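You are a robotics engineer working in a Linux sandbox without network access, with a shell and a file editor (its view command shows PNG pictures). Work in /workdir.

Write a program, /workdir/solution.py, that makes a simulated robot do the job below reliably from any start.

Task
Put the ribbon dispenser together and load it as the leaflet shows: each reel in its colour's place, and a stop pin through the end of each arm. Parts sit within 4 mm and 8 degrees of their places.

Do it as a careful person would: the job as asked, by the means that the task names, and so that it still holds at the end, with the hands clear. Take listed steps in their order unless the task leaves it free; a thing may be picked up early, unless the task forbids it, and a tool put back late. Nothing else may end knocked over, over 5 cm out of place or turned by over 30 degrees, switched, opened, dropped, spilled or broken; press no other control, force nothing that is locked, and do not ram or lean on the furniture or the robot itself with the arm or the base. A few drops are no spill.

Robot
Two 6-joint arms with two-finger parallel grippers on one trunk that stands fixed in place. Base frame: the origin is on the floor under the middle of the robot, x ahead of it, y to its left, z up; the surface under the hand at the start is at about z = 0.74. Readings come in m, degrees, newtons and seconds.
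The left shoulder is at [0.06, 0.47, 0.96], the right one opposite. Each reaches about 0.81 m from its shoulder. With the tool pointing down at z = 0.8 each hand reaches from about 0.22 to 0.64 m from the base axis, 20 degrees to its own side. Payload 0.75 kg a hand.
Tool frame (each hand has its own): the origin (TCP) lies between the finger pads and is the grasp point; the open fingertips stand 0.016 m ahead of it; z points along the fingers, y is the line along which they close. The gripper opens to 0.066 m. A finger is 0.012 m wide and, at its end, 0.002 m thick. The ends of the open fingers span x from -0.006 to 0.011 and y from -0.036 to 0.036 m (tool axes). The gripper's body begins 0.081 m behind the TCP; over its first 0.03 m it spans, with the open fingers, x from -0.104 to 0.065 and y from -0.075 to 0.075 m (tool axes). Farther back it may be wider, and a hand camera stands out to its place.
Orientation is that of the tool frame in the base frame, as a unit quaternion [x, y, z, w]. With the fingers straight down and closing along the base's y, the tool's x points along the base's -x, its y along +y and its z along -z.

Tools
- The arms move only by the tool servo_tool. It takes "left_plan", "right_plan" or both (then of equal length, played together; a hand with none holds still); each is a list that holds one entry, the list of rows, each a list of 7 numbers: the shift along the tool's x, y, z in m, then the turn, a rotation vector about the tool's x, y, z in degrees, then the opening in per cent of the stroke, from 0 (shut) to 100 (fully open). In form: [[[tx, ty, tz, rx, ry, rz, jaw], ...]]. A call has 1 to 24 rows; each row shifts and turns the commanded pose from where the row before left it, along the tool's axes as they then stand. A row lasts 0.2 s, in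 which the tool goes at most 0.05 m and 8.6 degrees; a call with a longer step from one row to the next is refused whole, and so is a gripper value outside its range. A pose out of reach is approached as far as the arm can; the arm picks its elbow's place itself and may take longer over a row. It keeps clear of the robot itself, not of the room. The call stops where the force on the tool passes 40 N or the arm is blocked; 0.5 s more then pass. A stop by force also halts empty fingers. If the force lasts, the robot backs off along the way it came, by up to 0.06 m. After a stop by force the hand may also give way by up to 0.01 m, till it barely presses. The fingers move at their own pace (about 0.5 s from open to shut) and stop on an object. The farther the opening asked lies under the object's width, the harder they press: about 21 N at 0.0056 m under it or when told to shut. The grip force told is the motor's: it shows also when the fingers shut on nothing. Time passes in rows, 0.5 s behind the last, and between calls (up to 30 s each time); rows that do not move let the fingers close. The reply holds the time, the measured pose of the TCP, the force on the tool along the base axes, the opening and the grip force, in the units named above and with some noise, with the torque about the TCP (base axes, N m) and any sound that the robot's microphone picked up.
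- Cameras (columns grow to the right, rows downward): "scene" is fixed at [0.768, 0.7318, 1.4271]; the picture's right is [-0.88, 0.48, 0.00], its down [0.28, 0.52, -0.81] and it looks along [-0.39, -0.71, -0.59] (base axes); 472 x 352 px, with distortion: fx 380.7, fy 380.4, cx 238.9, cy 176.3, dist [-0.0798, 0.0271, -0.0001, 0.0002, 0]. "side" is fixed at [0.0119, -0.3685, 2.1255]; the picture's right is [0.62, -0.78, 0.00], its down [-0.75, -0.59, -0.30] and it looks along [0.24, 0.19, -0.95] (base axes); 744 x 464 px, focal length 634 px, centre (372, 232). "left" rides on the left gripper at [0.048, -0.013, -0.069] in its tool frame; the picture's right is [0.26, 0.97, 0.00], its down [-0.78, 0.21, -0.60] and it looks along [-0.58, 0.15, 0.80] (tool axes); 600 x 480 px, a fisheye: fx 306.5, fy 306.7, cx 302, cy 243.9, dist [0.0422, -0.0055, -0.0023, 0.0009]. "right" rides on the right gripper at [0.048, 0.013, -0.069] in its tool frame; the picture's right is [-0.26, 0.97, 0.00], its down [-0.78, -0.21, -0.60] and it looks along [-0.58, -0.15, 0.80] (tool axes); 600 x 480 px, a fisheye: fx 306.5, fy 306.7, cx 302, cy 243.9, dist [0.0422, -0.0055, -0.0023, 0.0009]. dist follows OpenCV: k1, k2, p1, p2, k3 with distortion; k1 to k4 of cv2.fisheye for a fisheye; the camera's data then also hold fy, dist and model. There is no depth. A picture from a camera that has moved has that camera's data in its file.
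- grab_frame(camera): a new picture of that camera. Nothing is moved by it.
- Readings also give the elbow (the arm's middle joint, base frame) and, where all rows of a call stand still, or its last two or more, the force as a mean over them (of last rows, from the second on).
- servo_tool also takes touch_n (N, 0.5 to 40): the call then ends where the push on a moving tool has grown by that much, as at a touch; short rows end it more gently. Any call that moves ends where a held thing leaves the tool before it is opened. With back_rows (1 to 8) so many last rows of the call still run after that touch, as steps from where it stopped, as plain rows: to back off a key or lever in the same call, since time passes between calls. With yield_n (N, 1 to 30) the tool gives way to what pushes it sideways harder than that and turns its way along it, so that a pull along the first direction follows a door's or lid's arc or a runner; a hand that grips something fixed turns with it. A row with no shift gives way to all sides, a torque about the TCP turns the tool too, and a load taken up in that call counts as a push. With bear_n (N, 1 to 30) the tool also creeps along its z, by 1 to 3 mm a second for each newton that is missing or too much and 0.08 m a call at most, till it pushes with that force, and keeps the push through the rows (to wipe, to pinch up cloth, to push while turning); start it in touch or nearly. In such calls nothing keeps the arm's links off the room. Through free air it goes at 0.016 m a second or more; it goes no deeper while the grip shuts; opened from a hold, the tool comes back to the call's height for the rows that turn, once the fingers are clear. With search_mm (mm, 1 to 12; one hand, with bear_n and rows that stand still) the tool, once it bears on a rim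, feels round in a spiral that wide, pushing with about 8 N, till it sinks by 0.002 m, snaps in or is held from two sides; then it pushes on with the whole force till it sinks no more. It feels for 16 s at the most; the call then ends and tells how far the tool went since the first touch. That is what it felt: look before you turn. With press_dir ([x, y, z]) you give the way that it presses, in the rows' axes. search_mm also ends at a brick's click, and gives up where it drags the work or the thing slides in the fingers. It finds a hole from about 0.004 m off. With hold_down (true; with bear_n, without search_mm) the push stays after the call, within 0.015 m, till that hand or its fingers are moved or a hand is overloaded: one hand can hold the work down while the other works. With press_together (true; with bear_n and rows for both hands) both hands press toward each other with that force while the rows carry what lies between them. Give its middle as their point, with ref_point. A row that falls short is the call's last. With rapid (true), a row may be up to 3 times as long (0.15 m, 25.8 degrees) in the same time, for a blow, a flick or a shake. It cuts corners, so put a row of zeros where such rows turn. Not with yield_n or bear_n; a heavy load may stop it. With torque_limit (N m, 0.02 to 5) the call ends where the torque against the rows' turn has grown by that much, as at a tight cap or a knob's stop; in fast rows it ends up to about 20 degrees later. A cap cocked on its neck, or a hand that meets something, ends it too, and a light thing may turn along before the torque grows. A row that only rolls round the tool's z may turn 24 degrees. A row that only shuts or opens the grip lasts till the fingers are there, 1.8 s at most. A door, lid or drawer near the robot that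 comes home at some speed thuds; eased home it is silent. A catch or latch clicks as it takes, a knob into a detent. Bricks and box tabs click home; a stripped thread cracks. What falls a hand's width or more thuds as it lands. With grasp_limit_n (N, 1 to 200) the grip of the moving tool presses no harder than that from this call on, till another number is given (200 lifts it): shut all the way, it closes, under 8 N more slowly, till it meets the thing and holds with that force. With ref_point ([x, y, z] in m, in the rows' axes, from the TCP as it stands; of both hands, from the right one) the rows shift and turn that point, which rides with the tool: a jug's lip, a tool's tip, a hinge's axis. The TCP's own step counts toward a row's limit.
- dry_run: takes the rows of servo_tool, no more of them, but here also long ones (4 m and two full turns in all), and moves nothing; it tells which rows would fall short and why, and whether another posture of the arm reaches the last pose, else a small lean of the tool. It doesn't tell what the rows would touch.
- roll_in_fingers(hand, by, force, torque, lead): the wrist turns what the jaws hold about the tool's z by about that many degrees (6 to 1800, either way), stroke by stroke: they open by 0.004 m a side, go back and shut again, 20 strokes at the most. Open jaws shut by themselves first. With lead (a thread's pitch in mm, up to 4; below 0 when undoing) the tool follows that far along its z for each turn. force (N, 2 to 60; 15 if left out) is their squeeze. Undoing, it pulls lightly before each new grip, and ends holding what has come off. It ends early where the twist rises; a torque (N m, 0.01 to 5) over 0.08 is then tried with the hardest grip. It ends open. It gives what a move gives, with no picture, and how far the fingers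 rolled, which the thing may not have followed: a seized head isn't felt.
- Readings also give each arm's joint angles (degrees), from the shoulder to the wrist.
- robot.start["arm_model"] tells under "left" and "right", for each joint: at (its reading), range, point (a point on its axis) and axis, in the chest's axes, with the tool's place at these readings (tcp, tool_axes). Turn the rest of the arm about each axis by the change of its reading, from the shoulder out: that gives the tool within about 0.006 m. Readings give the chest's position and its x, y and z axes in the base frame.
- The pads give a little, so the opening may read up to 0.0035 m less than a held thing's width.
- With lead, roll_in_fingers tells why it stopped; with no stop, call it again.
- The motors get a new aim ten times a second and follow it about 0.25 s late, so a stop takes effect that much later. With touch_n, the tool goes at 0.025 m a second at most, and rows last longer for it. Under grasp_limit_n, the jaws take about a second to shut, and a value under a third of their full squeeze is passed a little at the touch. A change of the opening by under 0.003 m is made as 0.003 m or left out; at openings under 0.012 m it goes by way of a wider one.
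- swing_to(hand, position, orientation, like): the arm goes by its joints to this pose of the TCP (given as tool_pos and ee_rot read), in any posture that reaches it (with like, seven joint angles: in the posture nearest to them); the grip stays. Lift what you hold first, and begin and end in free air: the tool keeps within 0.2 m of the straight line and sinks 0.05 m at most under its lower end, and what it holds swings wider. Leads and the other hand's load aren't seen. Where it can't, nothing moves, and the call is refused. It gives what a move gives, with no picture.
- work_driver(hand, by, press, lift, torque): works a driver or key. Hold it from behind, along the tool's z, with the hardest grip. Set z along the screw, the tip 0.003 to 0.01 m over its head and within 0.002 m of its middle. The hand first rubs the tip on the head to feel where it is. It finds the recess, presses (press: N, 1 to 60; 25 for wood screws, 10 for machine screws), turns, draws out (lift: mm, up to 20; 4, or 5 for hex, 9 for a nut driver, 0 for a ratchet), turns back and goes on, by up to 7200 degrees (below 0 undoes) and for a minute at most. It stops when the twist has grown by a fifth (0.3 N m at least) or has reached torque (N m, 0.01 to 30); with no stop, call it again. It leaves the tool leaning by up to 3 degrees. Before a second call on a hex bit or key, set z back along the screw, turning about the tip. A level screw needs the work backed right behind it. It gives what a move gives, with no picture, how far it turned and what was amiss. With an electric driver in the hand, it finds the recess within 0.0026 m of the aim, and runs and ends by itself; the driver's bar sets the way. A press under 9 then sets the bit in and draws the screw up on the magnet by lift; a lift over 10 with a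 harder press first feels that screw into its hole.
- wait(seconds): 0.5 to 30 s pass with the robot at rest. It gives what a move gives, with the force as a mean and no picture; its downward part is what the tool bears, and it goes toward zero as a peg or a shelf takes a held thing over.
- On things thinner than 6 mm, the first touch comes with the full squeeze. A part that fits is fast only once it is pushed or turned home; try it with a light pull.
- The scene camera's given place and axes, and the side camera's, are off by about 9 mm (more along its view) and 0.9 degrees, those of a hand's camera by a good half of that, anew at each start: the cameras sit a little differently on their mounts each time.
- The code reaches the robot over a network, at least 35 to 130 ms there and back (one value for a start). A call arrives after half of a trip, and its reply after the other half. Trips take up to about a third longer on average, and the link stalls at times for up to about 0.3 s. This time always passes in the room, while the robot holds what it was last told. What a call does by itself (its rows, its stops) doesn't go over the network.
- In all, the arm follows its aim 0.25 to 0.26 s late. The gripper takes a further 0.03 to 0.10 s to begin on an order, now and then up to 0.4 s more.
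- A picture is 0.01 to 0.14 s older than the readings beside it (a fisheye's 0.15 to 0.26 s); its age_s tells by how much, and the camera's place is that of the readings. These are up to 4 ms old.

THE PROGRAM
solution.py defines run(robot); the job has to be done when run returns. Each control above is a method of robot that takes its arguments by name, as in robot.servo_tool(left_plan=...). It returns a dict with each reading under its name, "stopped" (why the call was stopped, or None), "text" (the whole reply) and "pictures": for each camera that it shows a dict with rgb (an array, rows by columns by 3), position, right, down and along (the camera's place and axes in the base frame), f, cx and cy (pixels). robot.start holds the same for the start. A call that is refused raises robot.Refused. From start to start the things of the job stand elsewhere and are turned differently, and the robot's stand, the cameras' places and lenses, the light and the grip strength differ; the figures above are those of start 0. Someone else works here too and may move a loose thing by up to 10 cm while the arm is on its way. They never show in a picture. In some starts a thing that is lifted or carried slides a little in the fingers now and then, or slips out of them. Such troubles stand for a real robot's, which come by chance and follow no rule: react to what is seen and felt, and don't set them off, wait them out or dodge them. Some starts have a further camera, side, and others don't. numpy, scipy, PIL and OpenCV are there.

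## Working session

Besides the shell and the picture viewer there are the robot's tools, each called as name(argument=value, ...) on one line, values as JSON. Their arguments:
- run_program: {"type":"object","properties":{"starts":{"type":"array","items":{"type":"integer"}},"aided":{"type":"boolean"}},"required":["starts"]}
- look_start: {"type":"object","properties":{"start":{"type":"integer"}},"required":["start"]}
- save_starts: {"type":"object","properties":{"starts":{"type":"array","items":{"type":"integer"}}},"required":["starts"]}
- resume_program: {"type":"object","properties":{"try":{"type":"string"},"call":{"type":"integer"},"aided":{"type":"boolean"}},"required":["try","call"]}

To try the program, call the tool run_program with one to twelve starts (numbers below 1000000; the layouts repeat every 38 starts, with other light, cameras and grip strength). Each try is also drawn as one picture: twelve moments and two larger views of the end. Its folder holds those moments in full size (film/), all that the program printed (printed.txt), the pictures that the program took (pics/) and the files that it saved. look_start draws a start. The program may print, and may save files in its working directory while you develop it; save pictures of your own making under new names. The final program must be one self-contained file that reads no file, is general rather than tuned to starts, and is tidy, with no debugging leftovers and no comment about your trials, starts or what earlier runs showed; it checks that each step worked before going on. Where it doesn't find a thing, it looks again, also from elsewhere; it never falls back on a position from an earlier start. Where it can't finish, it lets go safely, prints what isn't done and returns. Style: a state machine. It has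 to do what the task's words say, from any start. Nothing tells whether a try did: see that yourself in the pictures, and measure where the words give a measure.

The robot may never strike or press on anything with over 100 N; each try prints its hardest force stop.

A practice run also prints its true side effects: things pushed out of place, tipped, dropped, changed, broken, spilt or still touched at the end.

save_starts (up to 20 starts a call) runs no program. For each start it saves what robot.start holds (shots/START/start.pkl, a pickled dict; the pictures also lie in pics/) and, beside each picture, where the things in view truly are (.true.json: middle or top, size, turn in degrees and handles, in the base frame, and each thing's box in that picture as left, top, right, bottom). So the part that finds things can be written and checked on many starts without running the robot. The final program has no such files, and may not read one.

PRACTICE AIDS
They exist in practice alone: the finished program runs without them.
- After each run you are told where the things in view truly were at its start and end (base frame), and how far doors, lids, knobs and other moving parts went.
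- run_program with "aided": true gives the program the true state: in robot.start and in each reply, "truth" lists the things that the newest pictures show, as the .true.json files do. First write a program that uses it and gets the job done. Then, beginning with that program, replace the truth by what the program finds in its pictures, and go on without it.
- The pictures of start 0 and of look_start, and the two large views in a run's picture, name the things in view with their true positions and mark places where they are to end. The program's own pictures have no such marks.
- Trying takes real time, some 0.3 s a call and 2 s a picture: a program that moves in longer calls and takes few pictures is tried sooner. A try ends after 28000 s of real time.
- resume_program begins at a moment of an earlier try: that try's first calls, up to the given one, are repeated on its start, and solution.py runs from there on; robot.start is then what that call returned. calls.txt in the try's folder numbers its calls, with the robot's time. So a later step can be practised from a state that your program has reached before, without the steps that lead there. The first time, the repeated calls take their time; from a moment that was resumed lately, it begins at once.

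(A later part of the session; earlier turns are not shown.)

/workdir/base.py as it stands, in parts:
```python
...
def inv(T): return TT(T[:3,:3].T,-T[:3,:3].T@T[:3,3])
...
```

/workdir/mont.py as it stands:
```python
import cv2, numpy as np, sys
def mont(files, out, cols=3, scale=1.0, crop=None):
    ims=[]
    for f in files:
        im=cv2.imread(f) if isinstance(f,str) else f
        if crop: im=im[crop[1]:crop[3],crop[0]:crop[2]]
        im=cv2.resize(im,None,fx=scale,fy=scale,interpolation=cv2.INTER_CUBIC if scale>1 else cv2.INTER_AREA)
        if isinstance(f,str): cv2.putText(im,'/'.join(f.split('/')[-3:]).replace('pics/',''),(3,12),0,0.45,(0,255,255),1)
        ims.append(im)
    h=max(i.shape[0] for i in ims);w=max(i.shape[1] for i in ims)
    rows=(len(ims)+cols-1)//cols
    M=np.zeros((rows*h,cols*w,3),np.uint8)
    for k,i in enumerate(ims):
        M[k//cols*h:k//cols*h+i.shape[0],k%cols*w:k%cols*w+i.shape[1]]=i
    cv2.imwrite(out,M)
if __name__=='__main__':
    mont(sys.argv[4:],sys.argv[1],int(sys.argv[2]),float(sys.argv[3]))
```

```bash
cd /workdir && ls start0/pics shots/0/pics runs runs/005_start16 && cat t2.py && cat t4.py
```

```text
runs:
003_start2
004_start0
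005_start16
006_start1

runs/005_start16:
calls.txt
film
film.png
log.pkl
pics
printed.txt
solution.py

shots/0/pics:
000_left.json
000_left.png
000_left.true.json
000_right.json
000_right.png
000_right.true.json
000_scene.json
000_scene.png
000_scene.true.json
000_side.json
000_side.png
000_side.true.json

start0/pics:
000_left.json
000_left.png
000_right.json
000_right.png
000_scene.json
000_scene.png
000_side.json
000_side.png
from ba import *
from mont import mont
L=pickle.load(open('runs/005_start16/log.pkl','rb'))
S=dict(fx=0.484,fy=0.075,fyaw=0,sl=0.03,sw=0.0075,sy=0.0,ux=0.589,uy=0.272,uz=0.760,uyaw=rad(-11),u2x=0.588,u2y=0.262,u2yaw=rad(14),
 th=0.0075,yb=0.072,yf=-0.072,ay1=-0.05,az1=0.045,al1=0.104,ay2=0.05,az2=0.09,al2=0.079,ar=0.005,h1=0.096,h2=0.071,hr=0.0022,t0=0.0915,t1=0.45,zt=0.112,zb=0.0,
 bx=0.0,by=0,byaw=0,hub=0.0145,bore=0.0057,rr=0.0265,fw=0.09,fb=-0.028)
reels=[[0.383,0.262],[0.404,0.432],[0.31,0.358],[0.299,0.272]]
for k,r in enumerate(reels): S['rx%d'%k],S['ry%d'%k]=r
names=[k for k in S if k not in ('fx','fy','fyaw','zb','bx','by','byaw')]
def xf(T,E): R=T[:3,:3]; return np.c_[app(T,E[:,:3]),E[:,3:6]@R.T,E[:,6:9]@R.T,E[:,9:]@R.T]
def model(s,i,C):
    F=TT(Rz(s['fyaw']),[s['fx'],s['fy'],0.768])
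    U=TT(Rz(s['uyaw']),[s['ux'],s['uy'],s['uz']]) if i<11 else TT(Rz(s['u2yaw']),[s['u2x'],s['u2y'],s['uz']])
    Cu=app(inv(U),C); E={}
    E['foot']=xf(F,rect(-.105,.105,-s['fw'],s['fw'],0,24,20))
    E['footb']=xf(F,rect(-.105,.105,-s['fw'],s['fw'],s['fb'],12,10)); E['footb'][:,6:9]*=-1
    E['slot']=xf(F,rect(-s['sw'],s['sw'],s['sy']-s['sl'],s['sy']+s['sl'],0,4,14,0.15,True))
    e=[];sl=unit([0,-s['t1'],1])
    for sg in (1,-1):
        x=sg*s['th'];X=[sg,0,0]
        e+=[seg([x,s['yb'],0],[x,s['yb'],0.095],12,X,[0,1,0]),seg([x,s['yf'],0],[x,s['yf'],0.05],7,X,[0,-1,0]),
            seg([x,-0.055,s['t0']-0.055*s['t1']],[x,0.035,s['t0']+0.035*s['t1']],16,X,sl),seg([x,0.035,0],[x,0.07,0],5,X,[0,0,-1]),seg([x,-0.035,0],[x,-0.07,0],5,X,[0,0,-1]),seg([x,0.044,s['zt']],[x,0.056,s['zt']],3,X,[0,0,1])]
    E['plate']=xf(U,np.vstack(e)); e=[];f=[];g=[]
    for k in '12':
        y,z,l,h=s['ay'+k],s['az'+k],s['al'+k],s['h'+k]
        for sg in (1,-1):
            e.append(sil([sg*0.01,y,z],[sg*l,y,z],s['ar'],12,Cu)); f.append(circ([sg*l,y,z],[1,0,0],s['ar'],10,[sg,0,0]))
            c=circ([sg*h,y,z],[0,0,1],s['hr'],10,[0,0,1],0); c[:,2]=z+np.sqrt(s['ar']**2-(c[:,1]-y)**2); c[:,6:9]=c[:,9:]=unit((c[:,:3]-[0,y,z])*[0,1,1]); g.append(c)
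    E['arm']=xf(U,np.vstack(e));E['end']=xf(U,np.vstack(f));E['hole']=xf(U,np.vstack(g))
    for n,r in (('hub','hub'),('bore','bore'),('rim','rr')):
        E[n]=np.vstack([circ([s['rx%d'%k],s['ry%d'%k],0.783],[0,0,1],s[r],16,[0,0,1],0) for k in range(4)])
    return E,F,U
def occ(s,F,U):
    return [(F,prism_planes([[-.105,-.09],[.105,-.09],[.105,.09],[-.105,.09]],2,-0.028,0)),(U,prism_planes([[-.072,0],[.072,0],[.072,.1],[.057,.112],[.04,.11],[-.072,.057]],0,-.007,.007))]+[(U,prism_planes(ngon((s['ay'+k],s['az'+k]),s['ar']),0,-s['al'+k],s['al'+k])) for k in '12']
idx=[i for i in range(len(L)) if i!=11]
img={i:cv2.cvtColor(L[i]['pic']['rgb'].astype(np.float32)/255,cv2.COLOR_RGB2Lab)*np.float32([1,1.5,1.5]) for i in idx}
fm={i:fingermask(L[i]['pic']['rgb']) for i in idx}
C0={i:campose(L[i]['pic']) for i in idx}
cam=lambda i,x:C0[i]@TT(rv2R(x[3:]),x[:3])
X={i:np.zeros(6) for i in idx}
def obs(i,R):
    T=cam(i,X[i]);C=T[:3,3];E,F,U=model(S,i,C);kind=np.concatenate([[k]*len(v) for k,v in E.items()]);E=np.vstack(list(E.values()));p=L[i]['pic']
    v=unit(C-E[:,:3]); ok=np.maximum((v*E[:,6:9]).sum(1),(v*E[:,9:]).sum(1))>0.15
    for To,pl in occ(S,F,U): ok&=~hidden(C,E[:,:3],To,pl)
    uv=proj(p,app(inv(T),E[:,:3]));t=unit(proj(p,app(inv(T),E[:,:3]+1e-4*E[:,3:6]))-uv);n=t[:,::-1]*[1,-1]
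    ok&=(uv[:,0]>6)&(uv[:,0]<594)&(uv[:,1]>6)&(uv[:,1]<474); ok&=~fm[i][np.clip(uv[:,1],0,479).astype(int),np.clip(uv[:,0],0,599).astype(int)]
    dist=np.linalg.norm(C-E[:,:3],axis=1)
    ok&=~(np.isin(kind,['hole','end'])&((dist>0.16)|(R>4))); ok&=~((kind=='bore')&(R>5))
    d,g=measure(img[i],uv,n,R); ok&=g>0.5
    return dict(ok=ok,n=n,tgt=uv+d[:,None]*n,w=np.minimum(g/2.5,1),uv=uv,kind=kind,d=d)
def res(i,x,s,o):
    T=cam(i,x);E=np.vstack(list(model(s,i,T[:3,3])[0].values()))[o['ok']]
    return ((proj(L[i]['pic'],app(inv(T),E[:,:3]))-o['tgt'][o['ok']])*o['n'][o['ok']]).sum(1)
for it,R in enumerate([14,10,8,6,5,4,3,3,2.5,2.5,2,2]):
    O={i:obs(i,R) for i in idx}
    for inner in range(2):
        ns=len(names);N=ns+6*len(idx);H=np.zeros((N,N));b=np.zeros(N)
        for k,i in enumerate(idx):
            r=res(i,X[i],S,O[i]);J=[]
            for nm in names: J.append((res(i,X[i],{**S,nm:S[nm]+1e-5},O[i])-r)/1e-5)
            for j in range(6): J.append((res(i,X[i]+np.eye(6)[j]*1e-5,S,O[i])-r)/1e-5)
            J=np.array(J).T;w=O[i]['w'][O[i]['ok']]/(1+(r/(R*0.2))**2);ii=np.r_[:ns,ns+6*k:ns+6*k+6]
            H[np.ix_(ii,ii)]+=J.T@(J*w[:,None]);b[ii]-=J.T@(r*w)
            pw=1/np.array([.004]*3+[.03]*3)**2*(R*0.3)**2; jj=ii[ns:];H[jj,jj]+=pw;b[jj]-=pw*X[i]
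        H[range(ns),range(ns)]+=1e9 if it<2 else 1e6
        dx=np.linalg.solve(H,b)
        for j,nm in enumerate(names): S[nm]+=dx[j]
        for k,i in enumerate(idx): X[i]=X[i]+dx[ns+6*k:ns+6*k+6]
O={i:obs(i,2) for i in idx}
print({k:round(float(v)*1000,2) for k,v in S.items()})
for k in np.unique(O[0]['kind']): d=np.concatenate([O[i]['d'][O[i]['ok']&(O[i]['kind']==k)] for i in idx]); print(k,len(d),np.median(np.abs(d)).round(2),end='; ')
print()
for i in idx: print(i,L[i]['tag'],*err(C0[i],cam(i,X[i])),O[i]['ok'].sum(),np.median(np.abs(O[i]['d'][O[i]['ok']])).round(2))
pickle.dump((S,{i:cam(i,X[i]) for i in idx}),open('ba16.pkl','wb'))
mont([draw(L[i],O[i]['uv'],O[i]['ok'],O[i]['tgt'],1.5)[::-1,::-1] for i in (1,5,8,17)],'v/a.png',2,1)
from ba import *
L=pickle.load(open('runs/005_start16/log.pkl','rb')); S,C=pickle.load(open('ba16.pkl','rb'))
idx=[i for i in C if i!=10]
s0=pickle.load(open('shots/16/start.pkl','rb'))
M=[inv(pose(L[i]['r'],'left'))@campose(L[i]['pic']) for i in idx]
print(np.mean([m[:3,3] for m in M],0),np.std([m[:3,3] for m in M],0)*1000, deg(np.std([R2rv(M[0][:3,:3].T@m[:3,:3]) for m in M],0)))
M0=TT(M[0][:3,:3]@rv2R(np.mean([R2rv(M[0][:3,:3].T@m[:3,:3]) for m in M],0)),np.mean([m[:3,3] for m in M],0))
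A={i:ik('left',campose(L[i]['pic'])@inv(M0),joints(L[i]['r'],'left')) for i in idx}
def grav(a):
    R=Rz(a[0])@Ry(a[1]); p1=np.zeros(3); p2=R@[0.06,0,0.3]; ax=R[:,1]; R=R@Ry(a[2]); f=R[:,2]; p3=p2+f*.3; R=R@Rz(a[3]); ax5=R[:,1]; R=R@Ry(a[4]); z=R[:,2]
    ms=[(0.8,p2*0.7),(0.75,p2+f*0.16),(0.9,p3+z*0.09)]
    t=lambda p,w,k:sum(m*9.8*np.cross(c-p,[0,0,-1])@w for m,c in ms[k:])
    return np.array([0,t(p1,ax,0),t(p2,ax,1),t(p3,f,2),t(p3,ax5,2),0])
def model(x,i,ns):
    a=A[i]+x[:6]; g=grav(A[i])
    if ns: a=a+g*np.r_[0,x[18:22],0]
    return TT(rv2R(x[15:18]),x[12:15])@fk('left',a)@M0@TT(rv2R(x[9:12]),x[6:9])
for ns in (0,1):
    def f(x):
        r=[]
        for i in idx:
            T=model(x,i,ns); r+=list((T[:3,3]-C[i][:3,3])/0.0003)+list(R2rv(T[:3,:3]@C[i][:3,:3].T)/0.002)
        return np.r_[r,x[:6]/0.03,x[6:9]/0.003,x[9:12]/0.01,x[12:15]/0.001,x[15:18]/[1e-4,1e-4,.005],x[18:]/0.01]
    o=least_squares(f,np.zeros(22),loss='soft_l1'); x=o.x; r=o.fun[:6*len(idx)].reshape(-1,6)
    print('rms mm',(r[:,:3]*.3).std(0).round(2),'deg',deg(r[:,3:]*.002).std(0).round(3),'max',np.abs(r[:,:3]*.3).max(0).round(2))
    print('q',deg(x[:6]).round(2),'cam',(x[6:9]*1000).round(1),deg(x[9:12]).round(2),'base',(x[12:15]*1000).round(1),deg(x[15:18]).round(2),'sag deg/Nm',deg(x[18:]).round(3))
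```

View /workdir/start0/pics/000_scene.png

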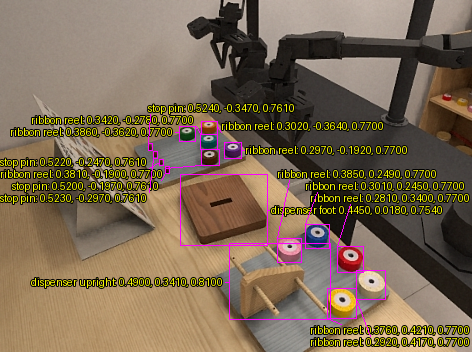

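View /workdir/start0/pics/000_side.png

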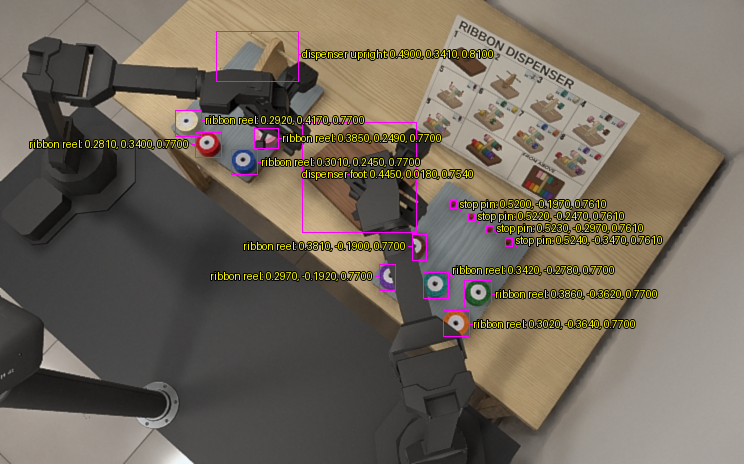

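```bash
cd /workdir && ls -la v/ runs/004_start0/pics | head -60; cat solution.py | head -60
```

```text
runs/004_start0/pics:
total 6024
drwxr-xr-x 2 agent agent   4096 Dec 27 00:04 .
drwxr-xr-x 4 agent agent   4096 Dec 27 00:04 ..
-rw-r--r-- 1 agent agent    273 Jan  1  1970 000_left.json
-rw-r--r-- 1 agent agent 414512 Jan  1  1970 000_left.png
-rw-r--r-- 1 agent agent    276 Jan  1  1970 000_right.json
-rw-r--r-- 1 agent agent 352078 Jan  1  1970 000_right.png
-rw-r--r-- 1 agent agent    275 Jan  1  1970 000_scene.json
-rw-r--r-- 1 agent agent 270254 Jan  1  1970 000_scene.png
-rw-r--r-- 1 agent agent    197 Jan  1  1970 000_side.json
-rw-r--r-- 1 agent agent 464192 Jan  1  1970 000_side.png
-rw-r--r-- 1 agent agent    272 Jan  1  1970 002_left.json
-rw-r--r-- 1 agent agent 402560 Jan  1  1970 002_left.png
-rw-r--r-- 1 agent agent    275 Jan  1  1970 044_left.json
-rw-r--r-- 1 agent agent 394591 Jan  1  1970 044_left.png
-rw-r--r-- 1 agent agent    273 Jan  1  1970 047_left.json
-rw-r--r-- 1 agent agent 390553 Jan  1  1970 047_left.png
-rw-r--r-- 1 agent agent    274 Jan  1  1970 049_left.json
-rw-r--r-- 1 agent agent 399464 Jan  1  1970 049_left.png
-rw-r--r-- 1 agent agent    278 Jan  1  1970 051_left.json
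-rw-r--r-- 1 agent agent 394765 Jan  1  1970 051_left.png
-rw-r--r-- 1 agent agent    276 Jan  1  1970 054_left.json
-rw-r--r-- 1 agent agent 394033 Jan  1  1970 054_left.png
-rw-r--r-- 1 agent agent    273 Jan  1  1970 056_left.json
-rw-r--r-- 1 agent agent 404633 Jan  1  1970 056_left.png
-rw-r--r-- 1 agent agent    277 Jan  1  1970 059_left.json
-rw-r--r-- 1 agent agent 404181 Jan  1  1970 059_left.png
-rw-r--r-- 1 agent agent    274 Jan  1  1970 062_left.json
-rw-r--r-- 1 agent agent 405617 Jan  1  1970 062_left.png
-rw-r--r-- 1 agent agent    276 Jan  1  1970 065_right.json
-rw-r--r-- 1 agent agent 342265 Jan  1  1970 065_right.png
-rw-r--r-- 1 agent agent    276 Jan  1  1970 067_right.json
-rw-r--r-- 1 agent agent 321334 Jan  1  1970 067_right.png
-rw-r--r-- 1 agent agent    275 Jan  1  1970 069_right.json
-rw-r--r-- 1 agent agent 305326 Jan  1  1970 069_right.png

v/:
total 2668
drwxr-xr-x 2 agent agent    4096 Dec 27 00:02 .
drwxr-xr-x 8 agent agent    4096 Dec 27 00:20 ..
-rw-r--r-- 1 agent agent 1492402 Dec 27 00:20 a.png
-rw-r--r-- 1 agent agent 1226338 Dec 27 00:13 b.png
import sys; sys.path.insert(0,'/workdir')
from base import *
def run(robot):
    d=Dev(robot); d.quiet=True
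    d.jgo('left',mk([0.33,0.3,1.0],[0,0,-1],[0,1,0]))
    P=np.array([0.36,-0.06,0.92])
    d.jgo('right',mk(P,[0,0,-1],[0,1,0]))
    d.jgo('left',mk([0.36,0.16,0.96],[0,-1,-0.1],[1,0,0])@TT(Rz(0),[0,0,0]) if 0 else d.lookpose('left',P+[0,0,0.08],0.26,90,5))
    for yaw in (0,45,90,135,180,-90):
        d.jgo('right',TT(Rz(rad(yaw))@mk(P,[0,0,-1],[0,1,0])[:3,:3],P)); d.pic('left','g%d'%yaw)
        if yaw in (0,90):
            d.grip('right',0); d.pic('left','g%d'%yaw); d.grip('right',100)
    d.jgo('right',mk([0.3,-0.3,1.05],[0,0,-1],[0,1,0]))
    d.jgo('left',mk([0.5,0.3,1.1],[1,0.1,0.0],[0,1,0]))
    d.jgo('right',mk([0.5,-0.45,1.2],[1,0,0.3],[0,1,0]))
    for j in (100,75,50,30,15,0):
        for h in SIDE:
            d.grip(h,j); d.pic(h,'f%d'%j)
    d.grip('left',100)
    d.save()
    rec=[]
    T=mk([0.4,0.12,0.92],[0.2,-0.85,-0.45],[1,0.2,0]); d.jgo('left',T); a0=ik('left',T,joints(d.r,'left')); print(deg(a0))
    def step(a):
        d.play('left',[fk('left',a)]); rec.append((d.r['time'],a,ik('left',pose(d.r,'left'),a),joints(d.r,'left'),d.r['left_contact_force']))
    for k in range(6): step(a0)
    for seq in (list(np.arange(0.25,3.01,0.25))+[3]*3+list(np.arange(2.75,-0.01,-0.25))+[0]*3, [1,1,2,2,3,3,2,2,1,1,0,0]):
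        for s in seq: step(a0+rad(s))
    pickle.dump(rec,open('rec.pkl','wb'))
```

```bash
cd /workdir && ls runs/004_start0/pics | grep png; python3 - <<'E'
from mont import mont
import glob,cv2
f=sorted(glob.glob('runs/004_start0/pics/*right.png'))[1:]
im=[cv2.imread(x)[::-1,::-1] for x in f]
mont(im[:4],'v/a.png',2,1.3)
E
```

```text
000_left.png
000_right.png
000_scene.png
000_side.png
002_left.png
044_left.png
047_left.png
049_left.png
051_left.png
054_left.png
056_left.png
059_left.png
062_left.png
065_right.png
067_right.png
069_right.png
```

View /workdir/v/a.png

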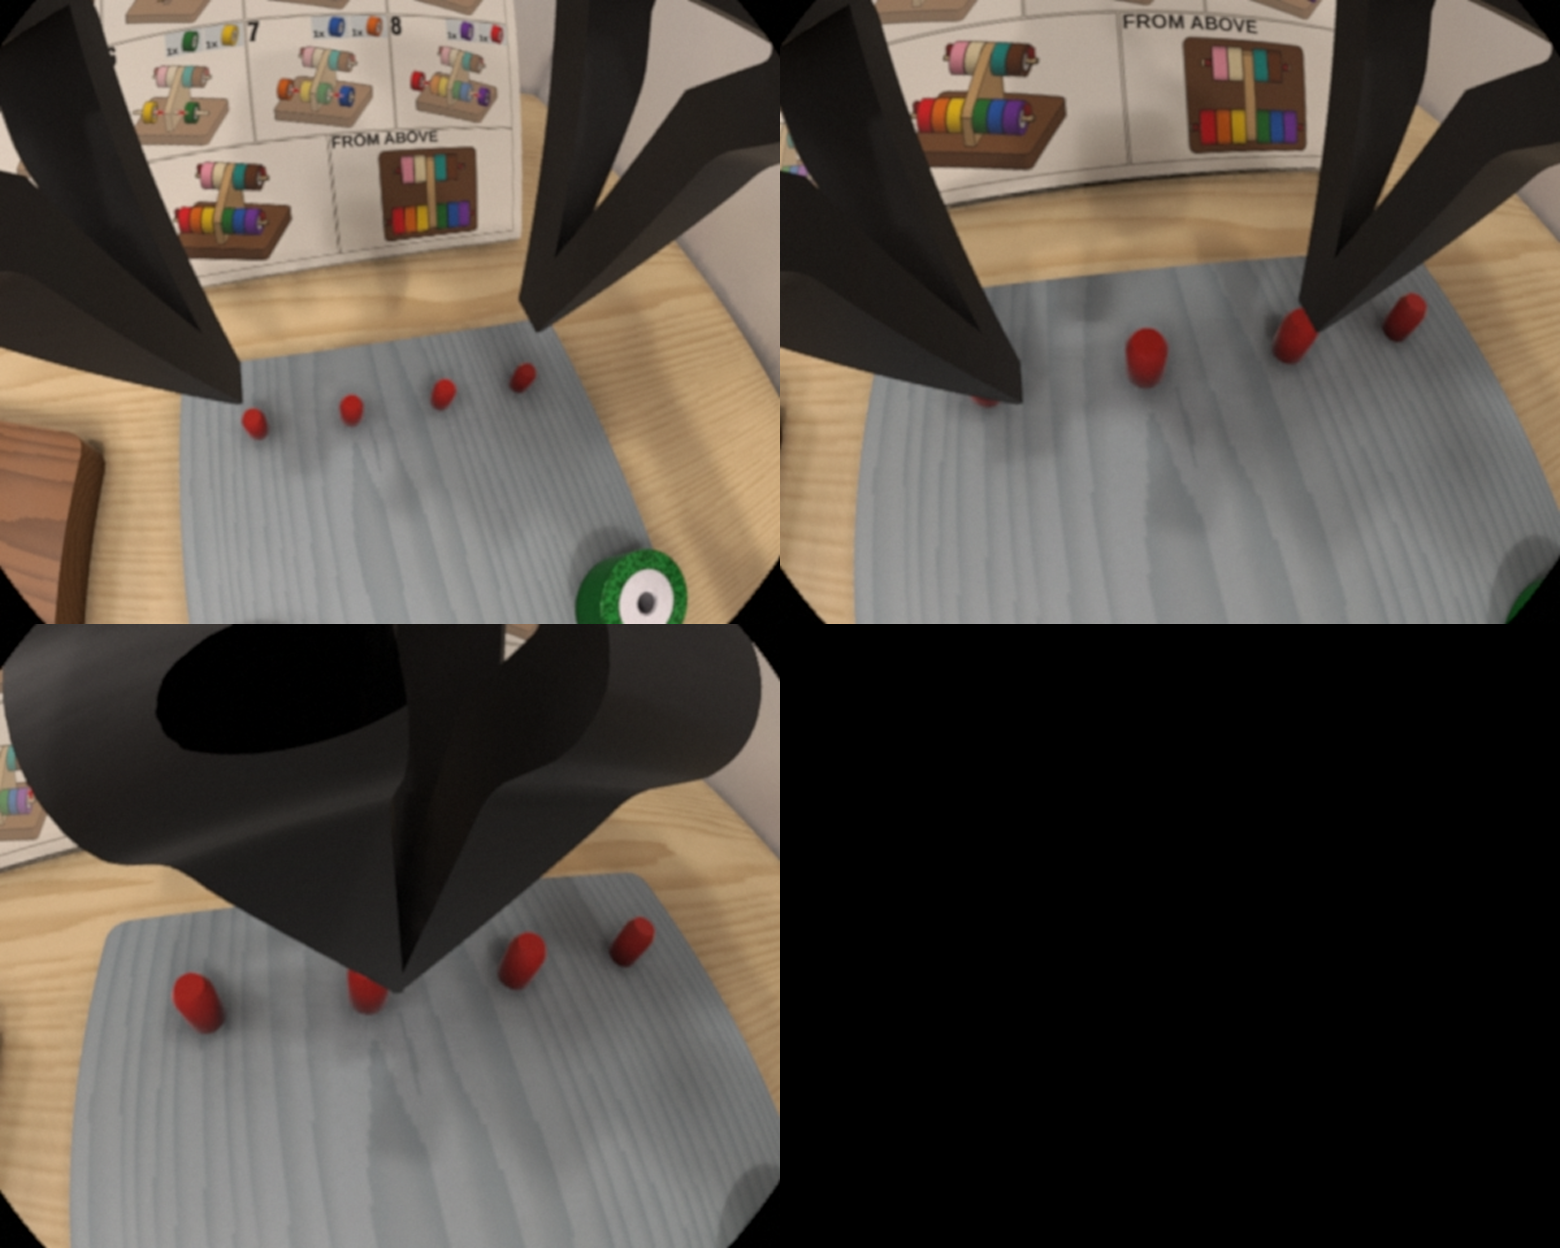

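```bash
cd /workdir && python3 t4.py; python3 - <<'E'
import pickle,numpy as np
S,C=pickle.load(open('ba16.pkl','rb'))
print({k:round(float(v)*1000,2) for k,v in S.items()})
s=pickle.load(open('shots/3/start.pkl','rb'))
print([k for k in s]); print({k:v for k,v in s['pictures']['left'].items() if k!='rgb'})
E
cat runs/006_start1/calls.txt | head -8; cat t7.py | head -30
```

```text
[ 0.04772327 -0.01272035 -0.07025121] [0.2516839  0.15377611 0.16530392] [0.06535019 0.04447101 0.04839279]
rms mm [0.24 0.2  0.35] deg [0.053 0.063 0.027] max [0.73 0.65 1.09]
q [-0.38  0.1  -0.18  0.18 -0.3   1.47] cam [-0.6 -1.8  1.1] [0.67 0.23 0.41] base [ 0.1  2.  -1.1] [ 0.   -0.    0.01] sag deg/Nm [0. 0. 0. 0.]
rms mm [0.26 0.18 0.33] deg [0.05  0.059 0.025] max [0.9  0.47 1.02]
q [-0.39  0.09  0.28  0.18 -0.27  1.45] cam [-0.6 -1.7  0.9] [0.69 0.24 0.42] base [ 0.1  2.1 -1.4] [ 0. -0. -0.] sag deg/Nm [ 0.002 -0.132 -0.136 -0.335]
{'fx': 484.0, 'fy': 75.0, 'fyaw': 0.0, 'sl': 30.04, 'sw': 9.09, 'sy': -0.13, 'ux': 589.31, 'uy': 271.19, 'uz': 760.58, 'uyaw': -196.77, 'u2x': 588.44, 'u2y': 261.77, 'u2yaw': 238.7, 'th': 8.84, 'yb': 71.69, 'yf': -72.03, 'ay1': -50.18, 'az1': 42.86, 'al1': 105.25, 'ay2': 49.86, 'az2': 88.03, 'al2': 77.56, 'ar': 4.94, 'h1': 97.41, 'h2': 72.29, 'hr': 2.17, 't0': 92.22, 't1': 477.23, 'zt': 110.72, 'zb': 0.0, 'bx': 0.0, 'by': 0.0, 'byaw': 0.0, 'hub': 16.48, 'bore': 5.42, 'rr': 27.04, 'fw': 90.0, 'fb': -27.79, 'rx0': 383.13, 'ry0': 262.32, 'rx1': 405.65, 'ry1': 433.19, 'rx2': 311.08, 'ry2': 358.72, 'rx3': 299.8, 'ry3': 273.41}
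['stopped', 'text', 'time', 'left_tool_pos', 'left_ee_rot', 'left_contact_force', 'left_ft_torque', 'left_gripper_width', 'left_gripper_force', 'left_joint angles', 'left_elbow', 'right_tool_pos', 'right_ee_rot', 'right_contact_force', 'right_ft_torque', 'right_gripper_width', 'right_gripper_force', 'right_joint angles', 'right_elbow', 'chest position', 'chest axes', 'pictures', 'arm_model']
{'position': array([0.2842, 0.1095, 1.0619]), 'right': array([-0.2539,  0.9671,  0.0194]), 'down': array([0.7839, 0.194 , 0.5897]), 'along': array([ 0.5666,  0.1649, -0.8073]), 'f': 306.5, 'cx': 302.0, 'cy': 243.9, 'fy': 306.7, 'dist': array([ 0.0422, -0.0055, -0.0023,  0.0009]), 'model': 'fisheye', 'age_s': 0.191}
1 1.8 s servo_tool
2 3.5 s servo_tool
3 7.6 s servo_tool
4 8.4 s servo_tool
5 9.5 s wait
6 9.6 s grab_frame
7 10.9 s servo_tool
8 12.0 s wait
from ba import *
from mont import mont
L=pickle.load(open('runs/006_start1/log.pkl','rb'))
ims=[]
for l in L[8:]:
    if l['tag'] in ('f100','f30'): ims.append(np.ascontiguousarray((255*(l['pic']['rgb'][130:400,100:500,::-1]/255.)**0.6).astype(np.uint8)))
mont(ims,'v/a.png',2,2)
for h in SIDE:
    M=[]
    for i in range(38):
        s=pickle.load(open(f'shots/{i}/start.pkl','rb')); m=s['arm_model'][h]
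        T=TT(np.array(m['tool_axes']).T,np.array(m['tcp'])+s['chest position']); M.append(inv(T)@campose(s['pictures'][h]))
    M=np.array(M); print(M.mean(0).round(4),M.std(0).round(4)[:3,3],sep='\n')
print([l['r'][l['cam']+'_gripper_width'] for l in L[8:]])
```

```bash
mkdir -p /workdir/src && cd /workdir && cat > src/a_geometry.py <<'E'
"""Put the ribbon dispenser together and load it as its leaflet shows.

The hand cameras fit the known outlines of the parts. A Kalman filter keeps the place of every part and
learns the errors of both arms from the same fits. A state machine works through the leaflet's steps.
Lengths are in metres and angles in radians; a pose is a 4 x 4 matrix.
"""
import itertools

import cv2
import numpy as np
from scipy import ndimage
from scipy.optimize import linear_sum_assignment
from scipy.spatial import ConvexHull
from scipy.spatial.transform import Rotation

rad, deg, norm = np.radians, np.degrees, np.linalg.norm
X, Y, Z = np.eye(3)
MM = 0.001


# ---------------------------------------------------------------- geometry

def unit(v):
    v = np.asarray(v, float)
    return v / (norm(v, axis=-1, keepdims=True) + 1e-15)


def turn(vector):
    """The pose that turns by a rotation vector."""
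    T = np.eye(4)
    T[:3, :3] = cv2.Rodrigues(np.asarray(vector, float))[0]
    return T


def shift(vector):
    T = np.eye(4)
    T[:3, 3] = vector
    return T


def nudge(twist):
    """The pose that shifts by the first three numbers and turns by the last three."""
    T = turn(twist[3:])
    T[:3, 3] = twist[:3]
    return T


def twist_of(T):
    return np.r_[T[:3, 3], Rotation.from_matrix(T[:3, :3]).as_rotvec()]


def inverse(T):
    out = np.eye(4)
    out[:3, :3] = T[:3, :3].T
    out[:3, 3] = -T[:3, 3] @ T[:3, :3]
    return out


def apply(T, points):
    return np.asarray(points) @ T[:3, :3].T + T[:3, 3]


def adjoint(T):
    """Carries a twist from the frame T into the frame that T is given in."""
    R, (x, y, z) = T[:3, :3], T[:3, 3]
    out = np.zeros((6, 6))
    out[:3, :3] = out[3:, 3:] = R
    out[:3, 3:] = np.array([[0, -z, y], [z, 0, -x], [-y, x, 0]]) @ R
    return out


def frame(position, z, y):
    """The pose at a position with this z axis and a y axis as near to the given one as can be."""
    z = unit(z)
    y = unit(y - z * (z @ y))
    T = shift(position)
    T[:3, :3] = np.c_[np.cross(y, z), y, z]
    return T


def standing(x, y, z, yaw=0.0):
    return shift([x, y, z]) @ turn(Z * yaw)


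def yaw_of(T):
    return np.arctan2(T[1, 0], T[0, 0])


def heading(angle):
    return np.array([np.cos(angle), np.sin(angle), 0.0])


def wrap(angle, period=2 * np.pi):
    return (angle + period / 2) % period - period / 2


def angle_between(a, b):
    return np.arccos(np.clip(unit(a) @ unit(b), -1, 1))


def line(A, B, step, turn_step=rad(6)):
    """Poses on the straight way from A (left out) to B."""
    way, spin = B[:3, 3] - A[:3, 3], twist_of(inverse(A) @ B)[3:]
    n = int(max(1, np.ceil(norm(way) / step), np.ceil(norm(spin) / turn_step)))
    return [shift(way * k / n) @ A @ turn(spin * k / n) for k in range(1, n + 1)]


def spread(mm, degrees):
    """The covariance of a pose from deviations along and about its axes."""
    return np.diag(np.r_[np.ones(3) * mm * MM, np.ones(3) * rad(degrees)] ** 2)


# ---------------------------------------------------------------- the robot's build

SIDE = {'left': 1, 'right': -1}
OTHER = {'left': 'right', 'right': 'left'}
SHOULDER = {hand: np.array([0.06, 0.47 * s, 0.96]) for hand, s in SIDE.items()}
UPPER_ARM, FOREARM, HAND_LENGTH = np.array([0.06, 0.0, 0.3]), 0.3, 0.1997
JOINT_AXES = (Z, Y, Y, Z, Y, Z)
JOINT_LOW, JOINT_HIGH = rad([-175, -104, 2, -175, -105, -175]), rad([175, 70, 178, 175, 126, 175])
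STROKE = 0.066
CAMERA_MOUNT = {hand: frame([0.0478, -0.0127 * s, -0.0695], [-0.5767, 0.1527 * s, 0.8026],
                            np.array([-0.7759, 0.2054 * s, -0.5965])) for hand, s in SIDE.items()}


def links(hand, q):
    """The frames of the six joints and of the tool at the joint angles q."""
    steps = (SHOULDER[hand], 0 * Z, UPPER_ARM, FOREARM * Z, 0 * Z, 0 * Z)
    frames, T = [], np.eye(4)
    for step, axis, angle in zip(steps, JOINT_AXES, q):
        T = T @ shift(step) @ turn(axis * angle)
        frames.append(T)
    return frames + [T @ shift(HAND_LENGTH * Z)]


def forward(hand, q):
    return links(hand, q)[-1]


def jacobian(hand, q):
    """The tool's twist, in its own axes, for a unit turn of each joint."""
    *joints, tool = links(hand, q)
    back = inverse(tool)
    return np.array([adjoint(back @ T)[:, 3:] @ axis for T, axis in zip(joints, JOINT_AXES)]).T


def postures(hand, T):
    """The joint angles (elbow up, wrist either way) that give the tool pose T."""
    wrist = T[:3, 3] - HAND_LENGTH * T[:3, 2] - SHOULDER[hand]
    upper, crook = norm(UPPER_ARM), np.arctan2(UPPER_ARM[0], UPPER_ARM[2])
    cosine = (wrist @ wrist - upper ** 2 - FOREARM ** 2) / (2 * upper * FOREARM)
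    if abs(cosine) > 1:
        return []
    bend = np.arccos(cosine)
    waist = np.arctan2(wrist[1], wrist[0])
    lean = (np.arctan2(np.hypot(*wrist[:2]), wrist[2]) - crook
            - np.arctan2(FOREARM * np.sin(bend), upper + FOREARM * np.cos(bend)))
    M = (turn(Z * waist) @ turn(Y * (lean + bend + crook)))[:3, :3].T @ T[:3, :3]
    return [np.array([waist, lean, bend + crook, np.arctan2(s * M[1, 2], s * M[0, 2]),
                      s * np.arccos(np.clip(M[2, 2], -1, 1)), np.arctan2(s * M[2, 1], -s * M[2, 0])])
            for s in (1, -1)]


def leeway(q):
    """How far the joints are from their limits and the elbow from being stretched."""
    return min((q - JOINT_LOW).min(), (JOINT_HIGH - q).min(), q[2] - rad(22))


def solve(hand, T, like, margin=rad(3)):
    """The posture for the tool pose T that is nearest to another, or None."""
    found = [q for q in postures(hand, T) if leeway(q) > margin]
    return min(found, key=lambda q: np.abs(q - like).sum(), default=None)


def finger_corners(width, side, heights):
    """Corners of a finger's cross-sections at some distances from its tip, in the tool frame."""
    corners = []
    for h in heights:
        inner, outer = width / 2 + 0.05 * h, width / 2 + min(0.0025 + 0.42 * h, 0.028)
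        corners += [[x, side * y, 0.016 - h] for y in (inner, outer)
                    for x in (max(-0.001 - 0.36 * h, -0.026), min(0.009 + 0.25 * h, 0.026))]
    return np.array(corners)


def hand_balls(width):
    """Balls (x, y, z, radius) in the tool frame that stand for the fingers, the gripper and its cameras."""
    fingers = np.vstack([finger_corners(width, s, (0, 0.008, 0.018, 0.03, 0.045, 0.06, 0.08)) for s in (1, -1)])
    body = [[x, y, -0.093, 0.013] for x in (-0.013, 0.013) for y in np.linspace(-0.063, 0.063, 7)]
    body += [[0.052, y, -0.082, 0.018] for y in (-0.012, 0.012)] + [[0.035, 0, -0.11, 0.022]]
    body += [[-0.082, 0, -0.123, 0.029], [-0.045, 0, -0.125, 0.024], [0, 0, -0.135, 0.042], [0, 0, -0.19, 0.04]]
    return np.vstack([np.c_[fingers, np.zeros(len(fingers))], body])


def arm_balls(hand, q):
    """Balls in the base frame that stand for the forearm."""
    elbow, wrist = (T[:3, 3] for T in links(hand, q)[2:4])
    return np.c_[np.linspace(elbow, wrist, 8), np.full(8, 0.038)]


def carry(T, balls):
    return np.c_[apply(T, balls[:, :3]), balls[:, 3]]
E
cat > src/b_shapes.py <<'E'


# ---------------------------------------------------------------- the parts' shapes

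TABLE, BOARD_TOP, FOOT_TOP = 0.740, 0.758, 0.768
REEL_RADIUS, HUB_RADIUS, BORE_RADIUS, REEL_WIDTH = 0.027, 0.0165, 0.00545, 0.025
PIN_RADIUS, PIN_HEAD, SHAFT_RADIUS, PIN_SHAFT = 0.006, 0.018, 0.002, 0.014
PLATE_HALF, TENON_DEPTH, ROD_RADIUS = 0.009, 0.020, 0.005
PLATE_OUTLINE = np.array([[72, 0], [72, 100], [66, 108.5], [56, 111.5], [36, 109], [-66, 60.5], [-72, 52],
                          [-72, 0]]) * MM
# Each of the upright's two rods: its y and z, and how far its holes and its ends lie from the plate's middle.
RODS = {'upper': (0.050, 0.088, 0.068, 0.078), 'lower': (-0.050, 0.043, 0.0935, 0.1035)}


def edge(points, tangents, face, other_face):
    """Samples of an edge: point, tangent, the normals of the two faces that meet there, and a weight."""
    n = len(points)
    columns = [np.broadcast_to(np.asarray(c, float), (n, 3)) for c in (points, tangents, face, other_face)]
    return np.c_[np.hstack(columns), np.full(n, min(1.0, 4.0 / n))]


def straight(a, b, n, face, other_face):
    return edge(np.linspace(a, b, n), unit(np.subtract(b, a)), face, other_face)


def spokes(axis, n):
    u = unit(np.cross(axis, [0.3, 0.5, 0.81]))
    angles = np.linspace(0, 2 * np.pi, n, endpoint=False)[:, None]
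    return np.cos(angles) * u + np.sin(angles) * np.cross(axis, u)


def ring(centre, axis, radius, n, rim=False):
    """A circle on the face whose normal is axis: a mark on that face, or the rim of a cylinder."""
    out = spokes(axis, n)
    samples = edge(centre + radius * out, np.cross(axis, out), axis, out if rim else axis)
    samples[:, 12] *= 2
    return samples


def flanks(a, b, radius, n, eye):
    """The two lines that bound a cylinder as it is seen from eye."""
    axis = unit(b - a)
    toward = eye - a - axis * (axis @ (eye - a))
    near = min(radius / (norm(toward) + 1e-9), 1.0)
    if near > 0.9:
        return []
    normals = [near * unit(toward) + s * np.sqrt(1 - near ** 2) * np.cross(axis, unit(toward)) for s in (1, -1)]
    return [straight(a + radius * m, b + radius * m, n, unit(eye - a), -unit(eye - a)) for m in normals]


def solid(points):
    """The planes (outward normal, offset) of the convex hull of some points."""
    return np.unique(ConvexHull(points).equations.round(6) + 0.0, axis=0)


def box(low, high):
    return np.array(list(itertools.product(*zip(low, high))))


def cylinder(a, b, radius):
    rim = radius * spokes(unit(np.subtract(b, a)), 16)
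    return np.vstack([a + rim, b + rim])


class Shape:
    """A part's convex pieces, and the edges that it shows to an eye given in the part's own frame."""
    round = False

    def __init__(self, *pieces):
        self.corners = np.vstack(pieces)
        self.solids = [solid(piece) for piece in pieces]
        self.radius = norm(self.corners, axis=1).max()

    def edges(self, eye):
        return []


class Slab(Shape):
    """A board or the foot, with its origin in the middle of its top. The foot's slot runs along y."""

    def __init__(self, half_x, half_y, height, slot=False):
        super().__init__(box([-half_x, -half_y, -height], [half_x, half_y, 0]))
        self.half = np.array([half_x, half_y])
        self.lines = []
        for out, along in ((X, Y), (-X, Y), (Y, X), (-Y, X)):
            middle, reach = out * np.r_[self.half, 0], along * np.r_[self.half - 0.018, 0]
            self.lines.append(straight(middle - reach, middle + reach, 20, Z, out))
            self.lines.append(straight(middle - reach - height * Z, middle + reach - height * Z, 10, -Z, out))
            if slot:
                middle, reach = out * [0.0091, 0.030, 0], along * [0.005, 0.025, 0]
                self.lines.append(straight(middle - reach, middle + reach, 10 if out[0] else 4, Z, Z))

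    def edges(self, eye):
        return self.lines


class Upright(Shape):
    """Origin at the root of the tenon; x along the rods, to the right as seen from the front; z up."""

    def __init__(self):
        plate = np.array([[x, y, z] for x in (-PLATE_HALF, PLATE_HALF) for y, z in PLATE_OUTLINE])
        super().__init__(plate, box([-PLATE_HALF, -0.03, -TENON_DEPTH], [PLATE_HALF, 0.03, 0]),
                         *(cylinder([-end, y, z], [end, y, z], ROD_RADIUS) for y, z, _, end in RODS.values()))
        self.lines = []
        for s in (1, -1):
            for a, b, n, out in (((72, 5), (72, 94), 12, Y), ((-72, 5), (-72, 47), 7, -Y),
                                 ((-58, 64.5), (32, 107.5), 16, unit([0, -0.477, 1])),
                                 ((35, 0), (68, 0), 5, -Z), ((-35, 0), (-68, 0), 5, -Z),
                                 ((30, -4), (30, -16), 3, Y), ((-30, -4), (-30, -16), 3, -Y),
                                 ((-25, -20), (25, -20), 7, -Z)):
                ends = [np.r_[s * PLATE_HALF, np.array(p) * MM] for p in (a, b)]
                self.lines.append(straight(*ends, n, s * X, out))

    def edges(self, eye):
        found = list(self.lines)
        for (y, z, hole, end), s in itertools.product(RODS.values(), (1, -1)):
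            tip = np.array([s * end, y, z])
            found += flanks(np.array([s * 0.014, y, z]), tip - s * 0.003 * X, ROD_RADIUS, 12, eye)
            if norm(eye - tip) < 0.2:
                found.append(ring(tip - s * MM * X, s * X, ROD_RADIUS, 10))
                out = spokes(Z, 10)
                rim = 0.0021 * out + [s * hole, 0, 0]
                rim[:, 2] = np.sqrt(ROD_RADIUS ** 2 - rim[:, 1] ** 2)
                up = unit(rim * [0, 1, 1])
                found.append(edge(rim + [0, y, z], np.cross(up, out), up, up))
        return found


class Reel(Shape):
    """Origin in its middle, z along its bore."""
    round = True

    def __init__(self):
        super().__init__(cylinder(-REEL_WIDTH / 2 * Z, REEL_WIDTH / 2 * Z, REEL_RADIUS))
        self.lines = [ring(s * REEL_WIDTH / 2 * Z, s * Z, radius, n, radius == REEL_RADIUS) for s in (1, -1)
                      for radius, n in ((BORE_RADIUS, 12), (HUB_RADIUS, 24), (REEL_RADIUS, 24))]

    def edges(self, eye):
        return self.lines + flanks(-0.009 * Z, 0.009 * Z, REEL_RADIUS, 4, eye)


class Pin(Shape):
    """Origin under the head, z from the shaft to the head."""
    round = True

    def __init__(self):
        super().__init__(cylinder(0 * Z, PIN_HEAD * Z, PIN_RADIUS), cylinder(-PIN_SHAFT * Z, 0 * Z, SHAFT_RADIUS))
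        self.lines = [ring(PIN_HEAD * Z, Z, PIN_RADIUS, 14, True), ring(0 * Z, -Z, PIN_RADIUS, 14, True)]

    def edges(self, eye):
        return (self.lines + flanks(0.002 * Z, (PIN_HEAD - 0.002) * Z, PIN_RADIUS, 5, eye)
                + flanks(-(PIN_SHAFT - 0.002) * Z, -0.002 * Z, SHAFT_RADIUS, 6, eye))


class Fingers(Shape):
    """Both fingers at some opening, in the tool frame, with the edges that the hand's own camera sees."""

    def __init__(self, width):
        super().__init__(*(finger_corners(width, s, (0, 0.03, 0.06, 0.095)) for s in (1, -1)))
        self.lines = []
        for s in (1, -1):
            near, far = np.array([0.0091, s * width / 2, 0.015]), np.array([-0.0005, s * width / 2, 0.015])
            outer = near + s * 0.0025 * Y
            for a, way, n in ((near, far - near, 5), (far, 0.04 * np.array([-0.3527, s * 0.0968, -1]), 14),
                              (outer, 0.03 * np.array([0.205, s * 0.4172, -1]), 14)):
                margin = 0.2 if n == 5 else 0.08
                self.lines.append(straight(a + margin * way, a + (1 - margin) * way, n, X - Z, Z - X))

    def edges(self, eye):
        return self.lines


FOOT, BOARD = Slab(0.105, 0.090, 0.028, slot=True), Slab(0.150, 0.120, 0.018)
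UPRIGHT, REEL, PIN = Upright(), Reel(), Pin()
E
cat > src/c_vision.py <<'E'


# ---------------------------------------------------------------- pictures

class View:
    """A picture from a hand's fisheye camera, with that arm's joint angles and opening."""

    def __init__(self, picture, hand, joints, width):
        self.hand, self.joints, self.width = hand, joints, width
        self.rgb = picture['rgb']
        self.lab = cv2.cvtColor(self.rgb.astype(np.float32) / 255, cv2.COLOR_RGB2Lab)
        self.centre, self.focal = np.array([picture['cx'], picture['cy']]), np.array([picture['f'], picture['fy']])
        self.lens = np.r_[picture['dist'][::-1], 1.0]
        self.size = np.array(self.rgb.shape[1::-1])
        self.ridges = {}

    def project(self, points):
        """Pixels of points given in the camera's frame."""
        off = np.hypot(points[..., 0], points[..., 1]) + 1e-12
        angle = np.minimum(np.arctan2(off, points[..., 2]), 1.6)
        return self.centre + self.focal * points[..., :2] * (angle * np.polyval(self.lens, angle ** 2) / off)[..., None]

    def inside(self, pixels):
        return (((pixels > 6) & (pixels < self.size - 7)).all(-1)
                & (norm((pixels - self.centre) / self.focal, axis=-1) < 1.08))

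    def sample(self, image, pixels):
        """Values of an image at a two-dimensional array of pixels."""
        pixels = pixels.astype(np.float32)
        return cv2.remap(image, pixels[..., 0], pixels[..., 1], cv2.INTER_LINEAR, borderMode=cv2.BORDER_REPLICATE)

    def channels(self, shape):
        """The image in which a shape's edges are sought: the dark fingers need no colour."""
        if isinstance(shape, Fingers):
            return np.dstack([self.rgb.max(2).clip(50, 130).astype(np.float32)] * 3) / 3
        return self.lab * np.float32([1, 1.5, 1.5])

    def ridge_maps(self, shape, blur):
        """For eight directions of an edge's normal: how surely such an edge runs within about blur pixels."""
        key = isinstance(shape, Fingers)
        if (key, 0) not in self.ridges:
            image = cv2.GaussianBlur(self.channels(shape), (0, 0), 1.0)
            gx, gy = (cv2.Sobel(image, -1, *order) / 8 for order in ((1, 0), (0, 1)))
            xx, xy, yy = (gx * gx).sum(2), (gx * gy).sum(2), (gy * gy).sum(2)
            direction, strength = np.arctan2(2 * xy, xx - yy), (xx + yy) / (xx + yy + 4.0)
            self.ridges[key, 0] = [strength * np.maximum(np.cos(direction - k * np.pi / 4), 0) ** 2 for k in range(8)]
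        if (key, blur) not in self.ridges:
            disc = cv2.getStructuringElement(cv2.MORPH_ELLIPSE, (2 * blur - 1,) * 2)
            self.ridges[key, blur] = np.array([cv2.GaussianBlur(cv2.dilate(m, disc), (0, 0), 0.6 * blur)
                                               for m in self.ridges[key, 0]])
        return self.ridges[key, blur]


def behind(points, T, planes, shrink):
    """Which points a convex solid at the pose T hides from an eye at the origin."""
    normals = planes[:, :3] @ T[:3, :3].T
    start = planes[:, 3] - normals @ T[:3, 3] + shrink
    end = points @ normals.T + start
    cut = start / (start - end + 1e-15)
    enter = np.where((start > 0) & (end <= 0), cut, 0).max(1)
    leave = np.where((start <= 0) & (end > 0), cut, 1).min(1)
    return (enter < leave) & ~((start > 0) & (end > 0)).any(1)


class Screens:
    """What may hide things from a camera: convex solids and balls, in the camera's frame."""

    def __init__(self, solids, balls):
        self.solids, self.balls = solids, balls

    def hide(self, points):
        hidden = np.zeros(len(points), bool)
        for T, planes, shrink in self.solids:
            hidden |= behind(points, T, planes, shrink)
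        if len(self.balls):
            depth = self.balls[:, :3] @ unit(points).T
            miss = (self.balls[:, :3] ** 2).sum(1)[:, None] - depth ** 2
            hidden |= ((miss < self.balls[:, 3:] ** 2) & (depth > 0) & (depth < norm(points, axis=1))).any(0)
        return hidden


class Outline:
    """The samples of a shape's edges that a view should show if the shape is at T in the camera's frame."""

    def __init__(self, view, shape, T, screens):
        self.view, self.shape = view, shape
        eye = inverse(T)[:3, 3]
        groups = shape.edges(eye)
        samples = np.vstack(groups)
        group = np.repeat(np.arange(len(groups)), [len(g) for g in groups])
        pitch = np.array([norm(g[1, :3] - g[0, :3]) for g in groups])[group]
        sight = unit(eye - samples[:, :3])
        facing = np.c_[(sight * samples[:, 6:9]).sum(1), (sight * samples[:, 9:12]).sum(1)]
        crease = (facing.min(1) > 0) & ((samples[:, 6:9] * samples[:, 9:12]).sum(1) < 0.9)
        self.points, self.tangents = samples[:, :3], samples[:, 3:6]
        points = apply(T, self.points)
        keep = (facing.max(1) > 0.1) & view.inside(view.project(points))
        if not isinstance(shape, Fingers):
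            own = Screens([(T, planes, 0.0008) for planes in shape.solids], [])
            keep[keep] = ~own.hide(points[keep])
            keep[keep] = ~screens.hide(points[keep])
        self.points, self.tangents, self.weights = self.points[keep], self.tangents[keep], samples[keep, 12]
        self.crease, group = crease[keep], group[keep]
        pixels, normals = self.pixels(T)
        apart = pixels[None] - pixels[:, None]
        across = np.abs((apart * normals[:, None]).sum(2))
        along = np.abs((apart * (normals[:, ::-1] * [1, -1])[:, None]).sum(2))
        pitch = pitch[keep] * view.focal[0] / norm(points[keep], axis=1)
        beside = (np.abs(normals @ normals.T) > 0.9) & (along < 0.6 * pitch + 1) & (group[:, None] != group)
        beside &= self.crease[:, None] | ~self.crease
        self.clear = ~(beside & (across < 3.5)).any(1)

    def pixels(self, T):
        """The samples' pixels and the edges' normals in the picture."""
        pixels = self.view.project(apply(T, self.points))
        ahead = self.view.project(apply(T, self.points + 1e-4 * self.tangents))
        return pixels, unit(ahead - pixels)[:, ::-1] * [1, -1]

    def slopes(self, T, normals):
        """How far each sample moves across its edge, in pixels, for a unit twist of the shape."""
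        here = self.view.project(apply(T, self.points))
        return np.array([((self.view.project(apply(T @ nudge(1e-5 * d), self.points)) - here) * normals).sum(1)
                         for d in np.eye(6)]).T / 1e-5

    def scores(self, T, twists, blur):
        """How well the picture's edges agree with the outline for each of many twists of the shape."""
        turns = Rotation.from_rotvec(twists[:, 3:]).as_matrix()
        points = apply(T, np.einsum('kij,nj->kni', turns, self.points) + twists[:, None, :3])
        pixels = self.view.project(points)
        ahead = self.view.project(points + 1e-4 * np.einsum('kij,nj->kni', T[:3, :3] @ turns, self.tangents)) - pixels
        direction = np.round(np.arctan2(ahead[..., 0], -ahead[..., 1]) / (np.pi / 8)).astype(int) % 8
        u, v = np.clip(pixels + 0.5, 0, self.view.size - 1).astype(int).transpose(2, 0, 1)
        weights = self.weights * np.where(self.crease, 0.4, 1.0)
        return self.view.ridge_maps(self.shape, blur)[direction, v, u] @ weights / weights.sum()

    def measure(self, image, T, reach):
        """The nearest strong edge across each sample: its offset and its steepness."""
        pixels, normals = self.pixels(T)
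        steps = np.arange(-reach - 3, reach + 3.01, 0.5)
        across = pixels[:, None] + steps[:, None] * normals[:, None]
        along = (normals[:, ::-1] * [1, -1])[:, None]
        profile = sum(self.view.sample(image, across + k * along) for k in (-1.5, -0.5, 0.5, 1.5)) / 4
        steep = norm(ndimage.gaussian_filter1d(profile, 1.8, axis=1, order=1), axis=2) * 2
        peak = (steep[:, 1:-1] >= steep[:, :-2]) & (steep[:, 1:-1] > steep[:, 2:]) & (np.abs(steps[1:-1]) <= reach)
        best = (steep[:, 1:-1] * peak * np.exp(-0.6 * (steps[1:-1] / reach) ** 2)).argmax(1)
        rows = np.arange(len(pixels))
        a, b, c = (steep[rows, best + k] for k in range(3))
        offsets = steps[best + 1] + np.clip(0.25 * (a - c) / (a - 2 * b + c - 1e-9), -0.25, 0.25)
        return normals, offsets, b * peak[rows, best]


def search(outline, T, covariance, blur, random):
    """The twist within a covariance at which an outline agrees best with the picture, from coarse to fine."""
    values, vectors = np.linalg.eigh(covariance)
    root = vectors * np.sqrt(values.clip(0))
    tries = random.standard_normal((2500, 6)) * 1.3
    tries[0] = 0
    for step, scale in ((0.4, blur), (0.2, (blur + 1) // 2), (0.1, (blur + 3) // 4), (0.04, 1), (0.0, 1)):
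        merit = outline.scores(T, tries @ root.T, scale) - 0.004 * (tries ** 2).sum(1)
        best = tries[np.argsort(-merit)[:30]]
        tries = np.vstack([best, np.repeat(best, 25, 0) + step * random.standard_normal((750, 6))])
    return root @ best[0]


class Fit:
    """A shape fitted to a view, from a guess T of its pose in the camera's frame and that guess's covariance."""

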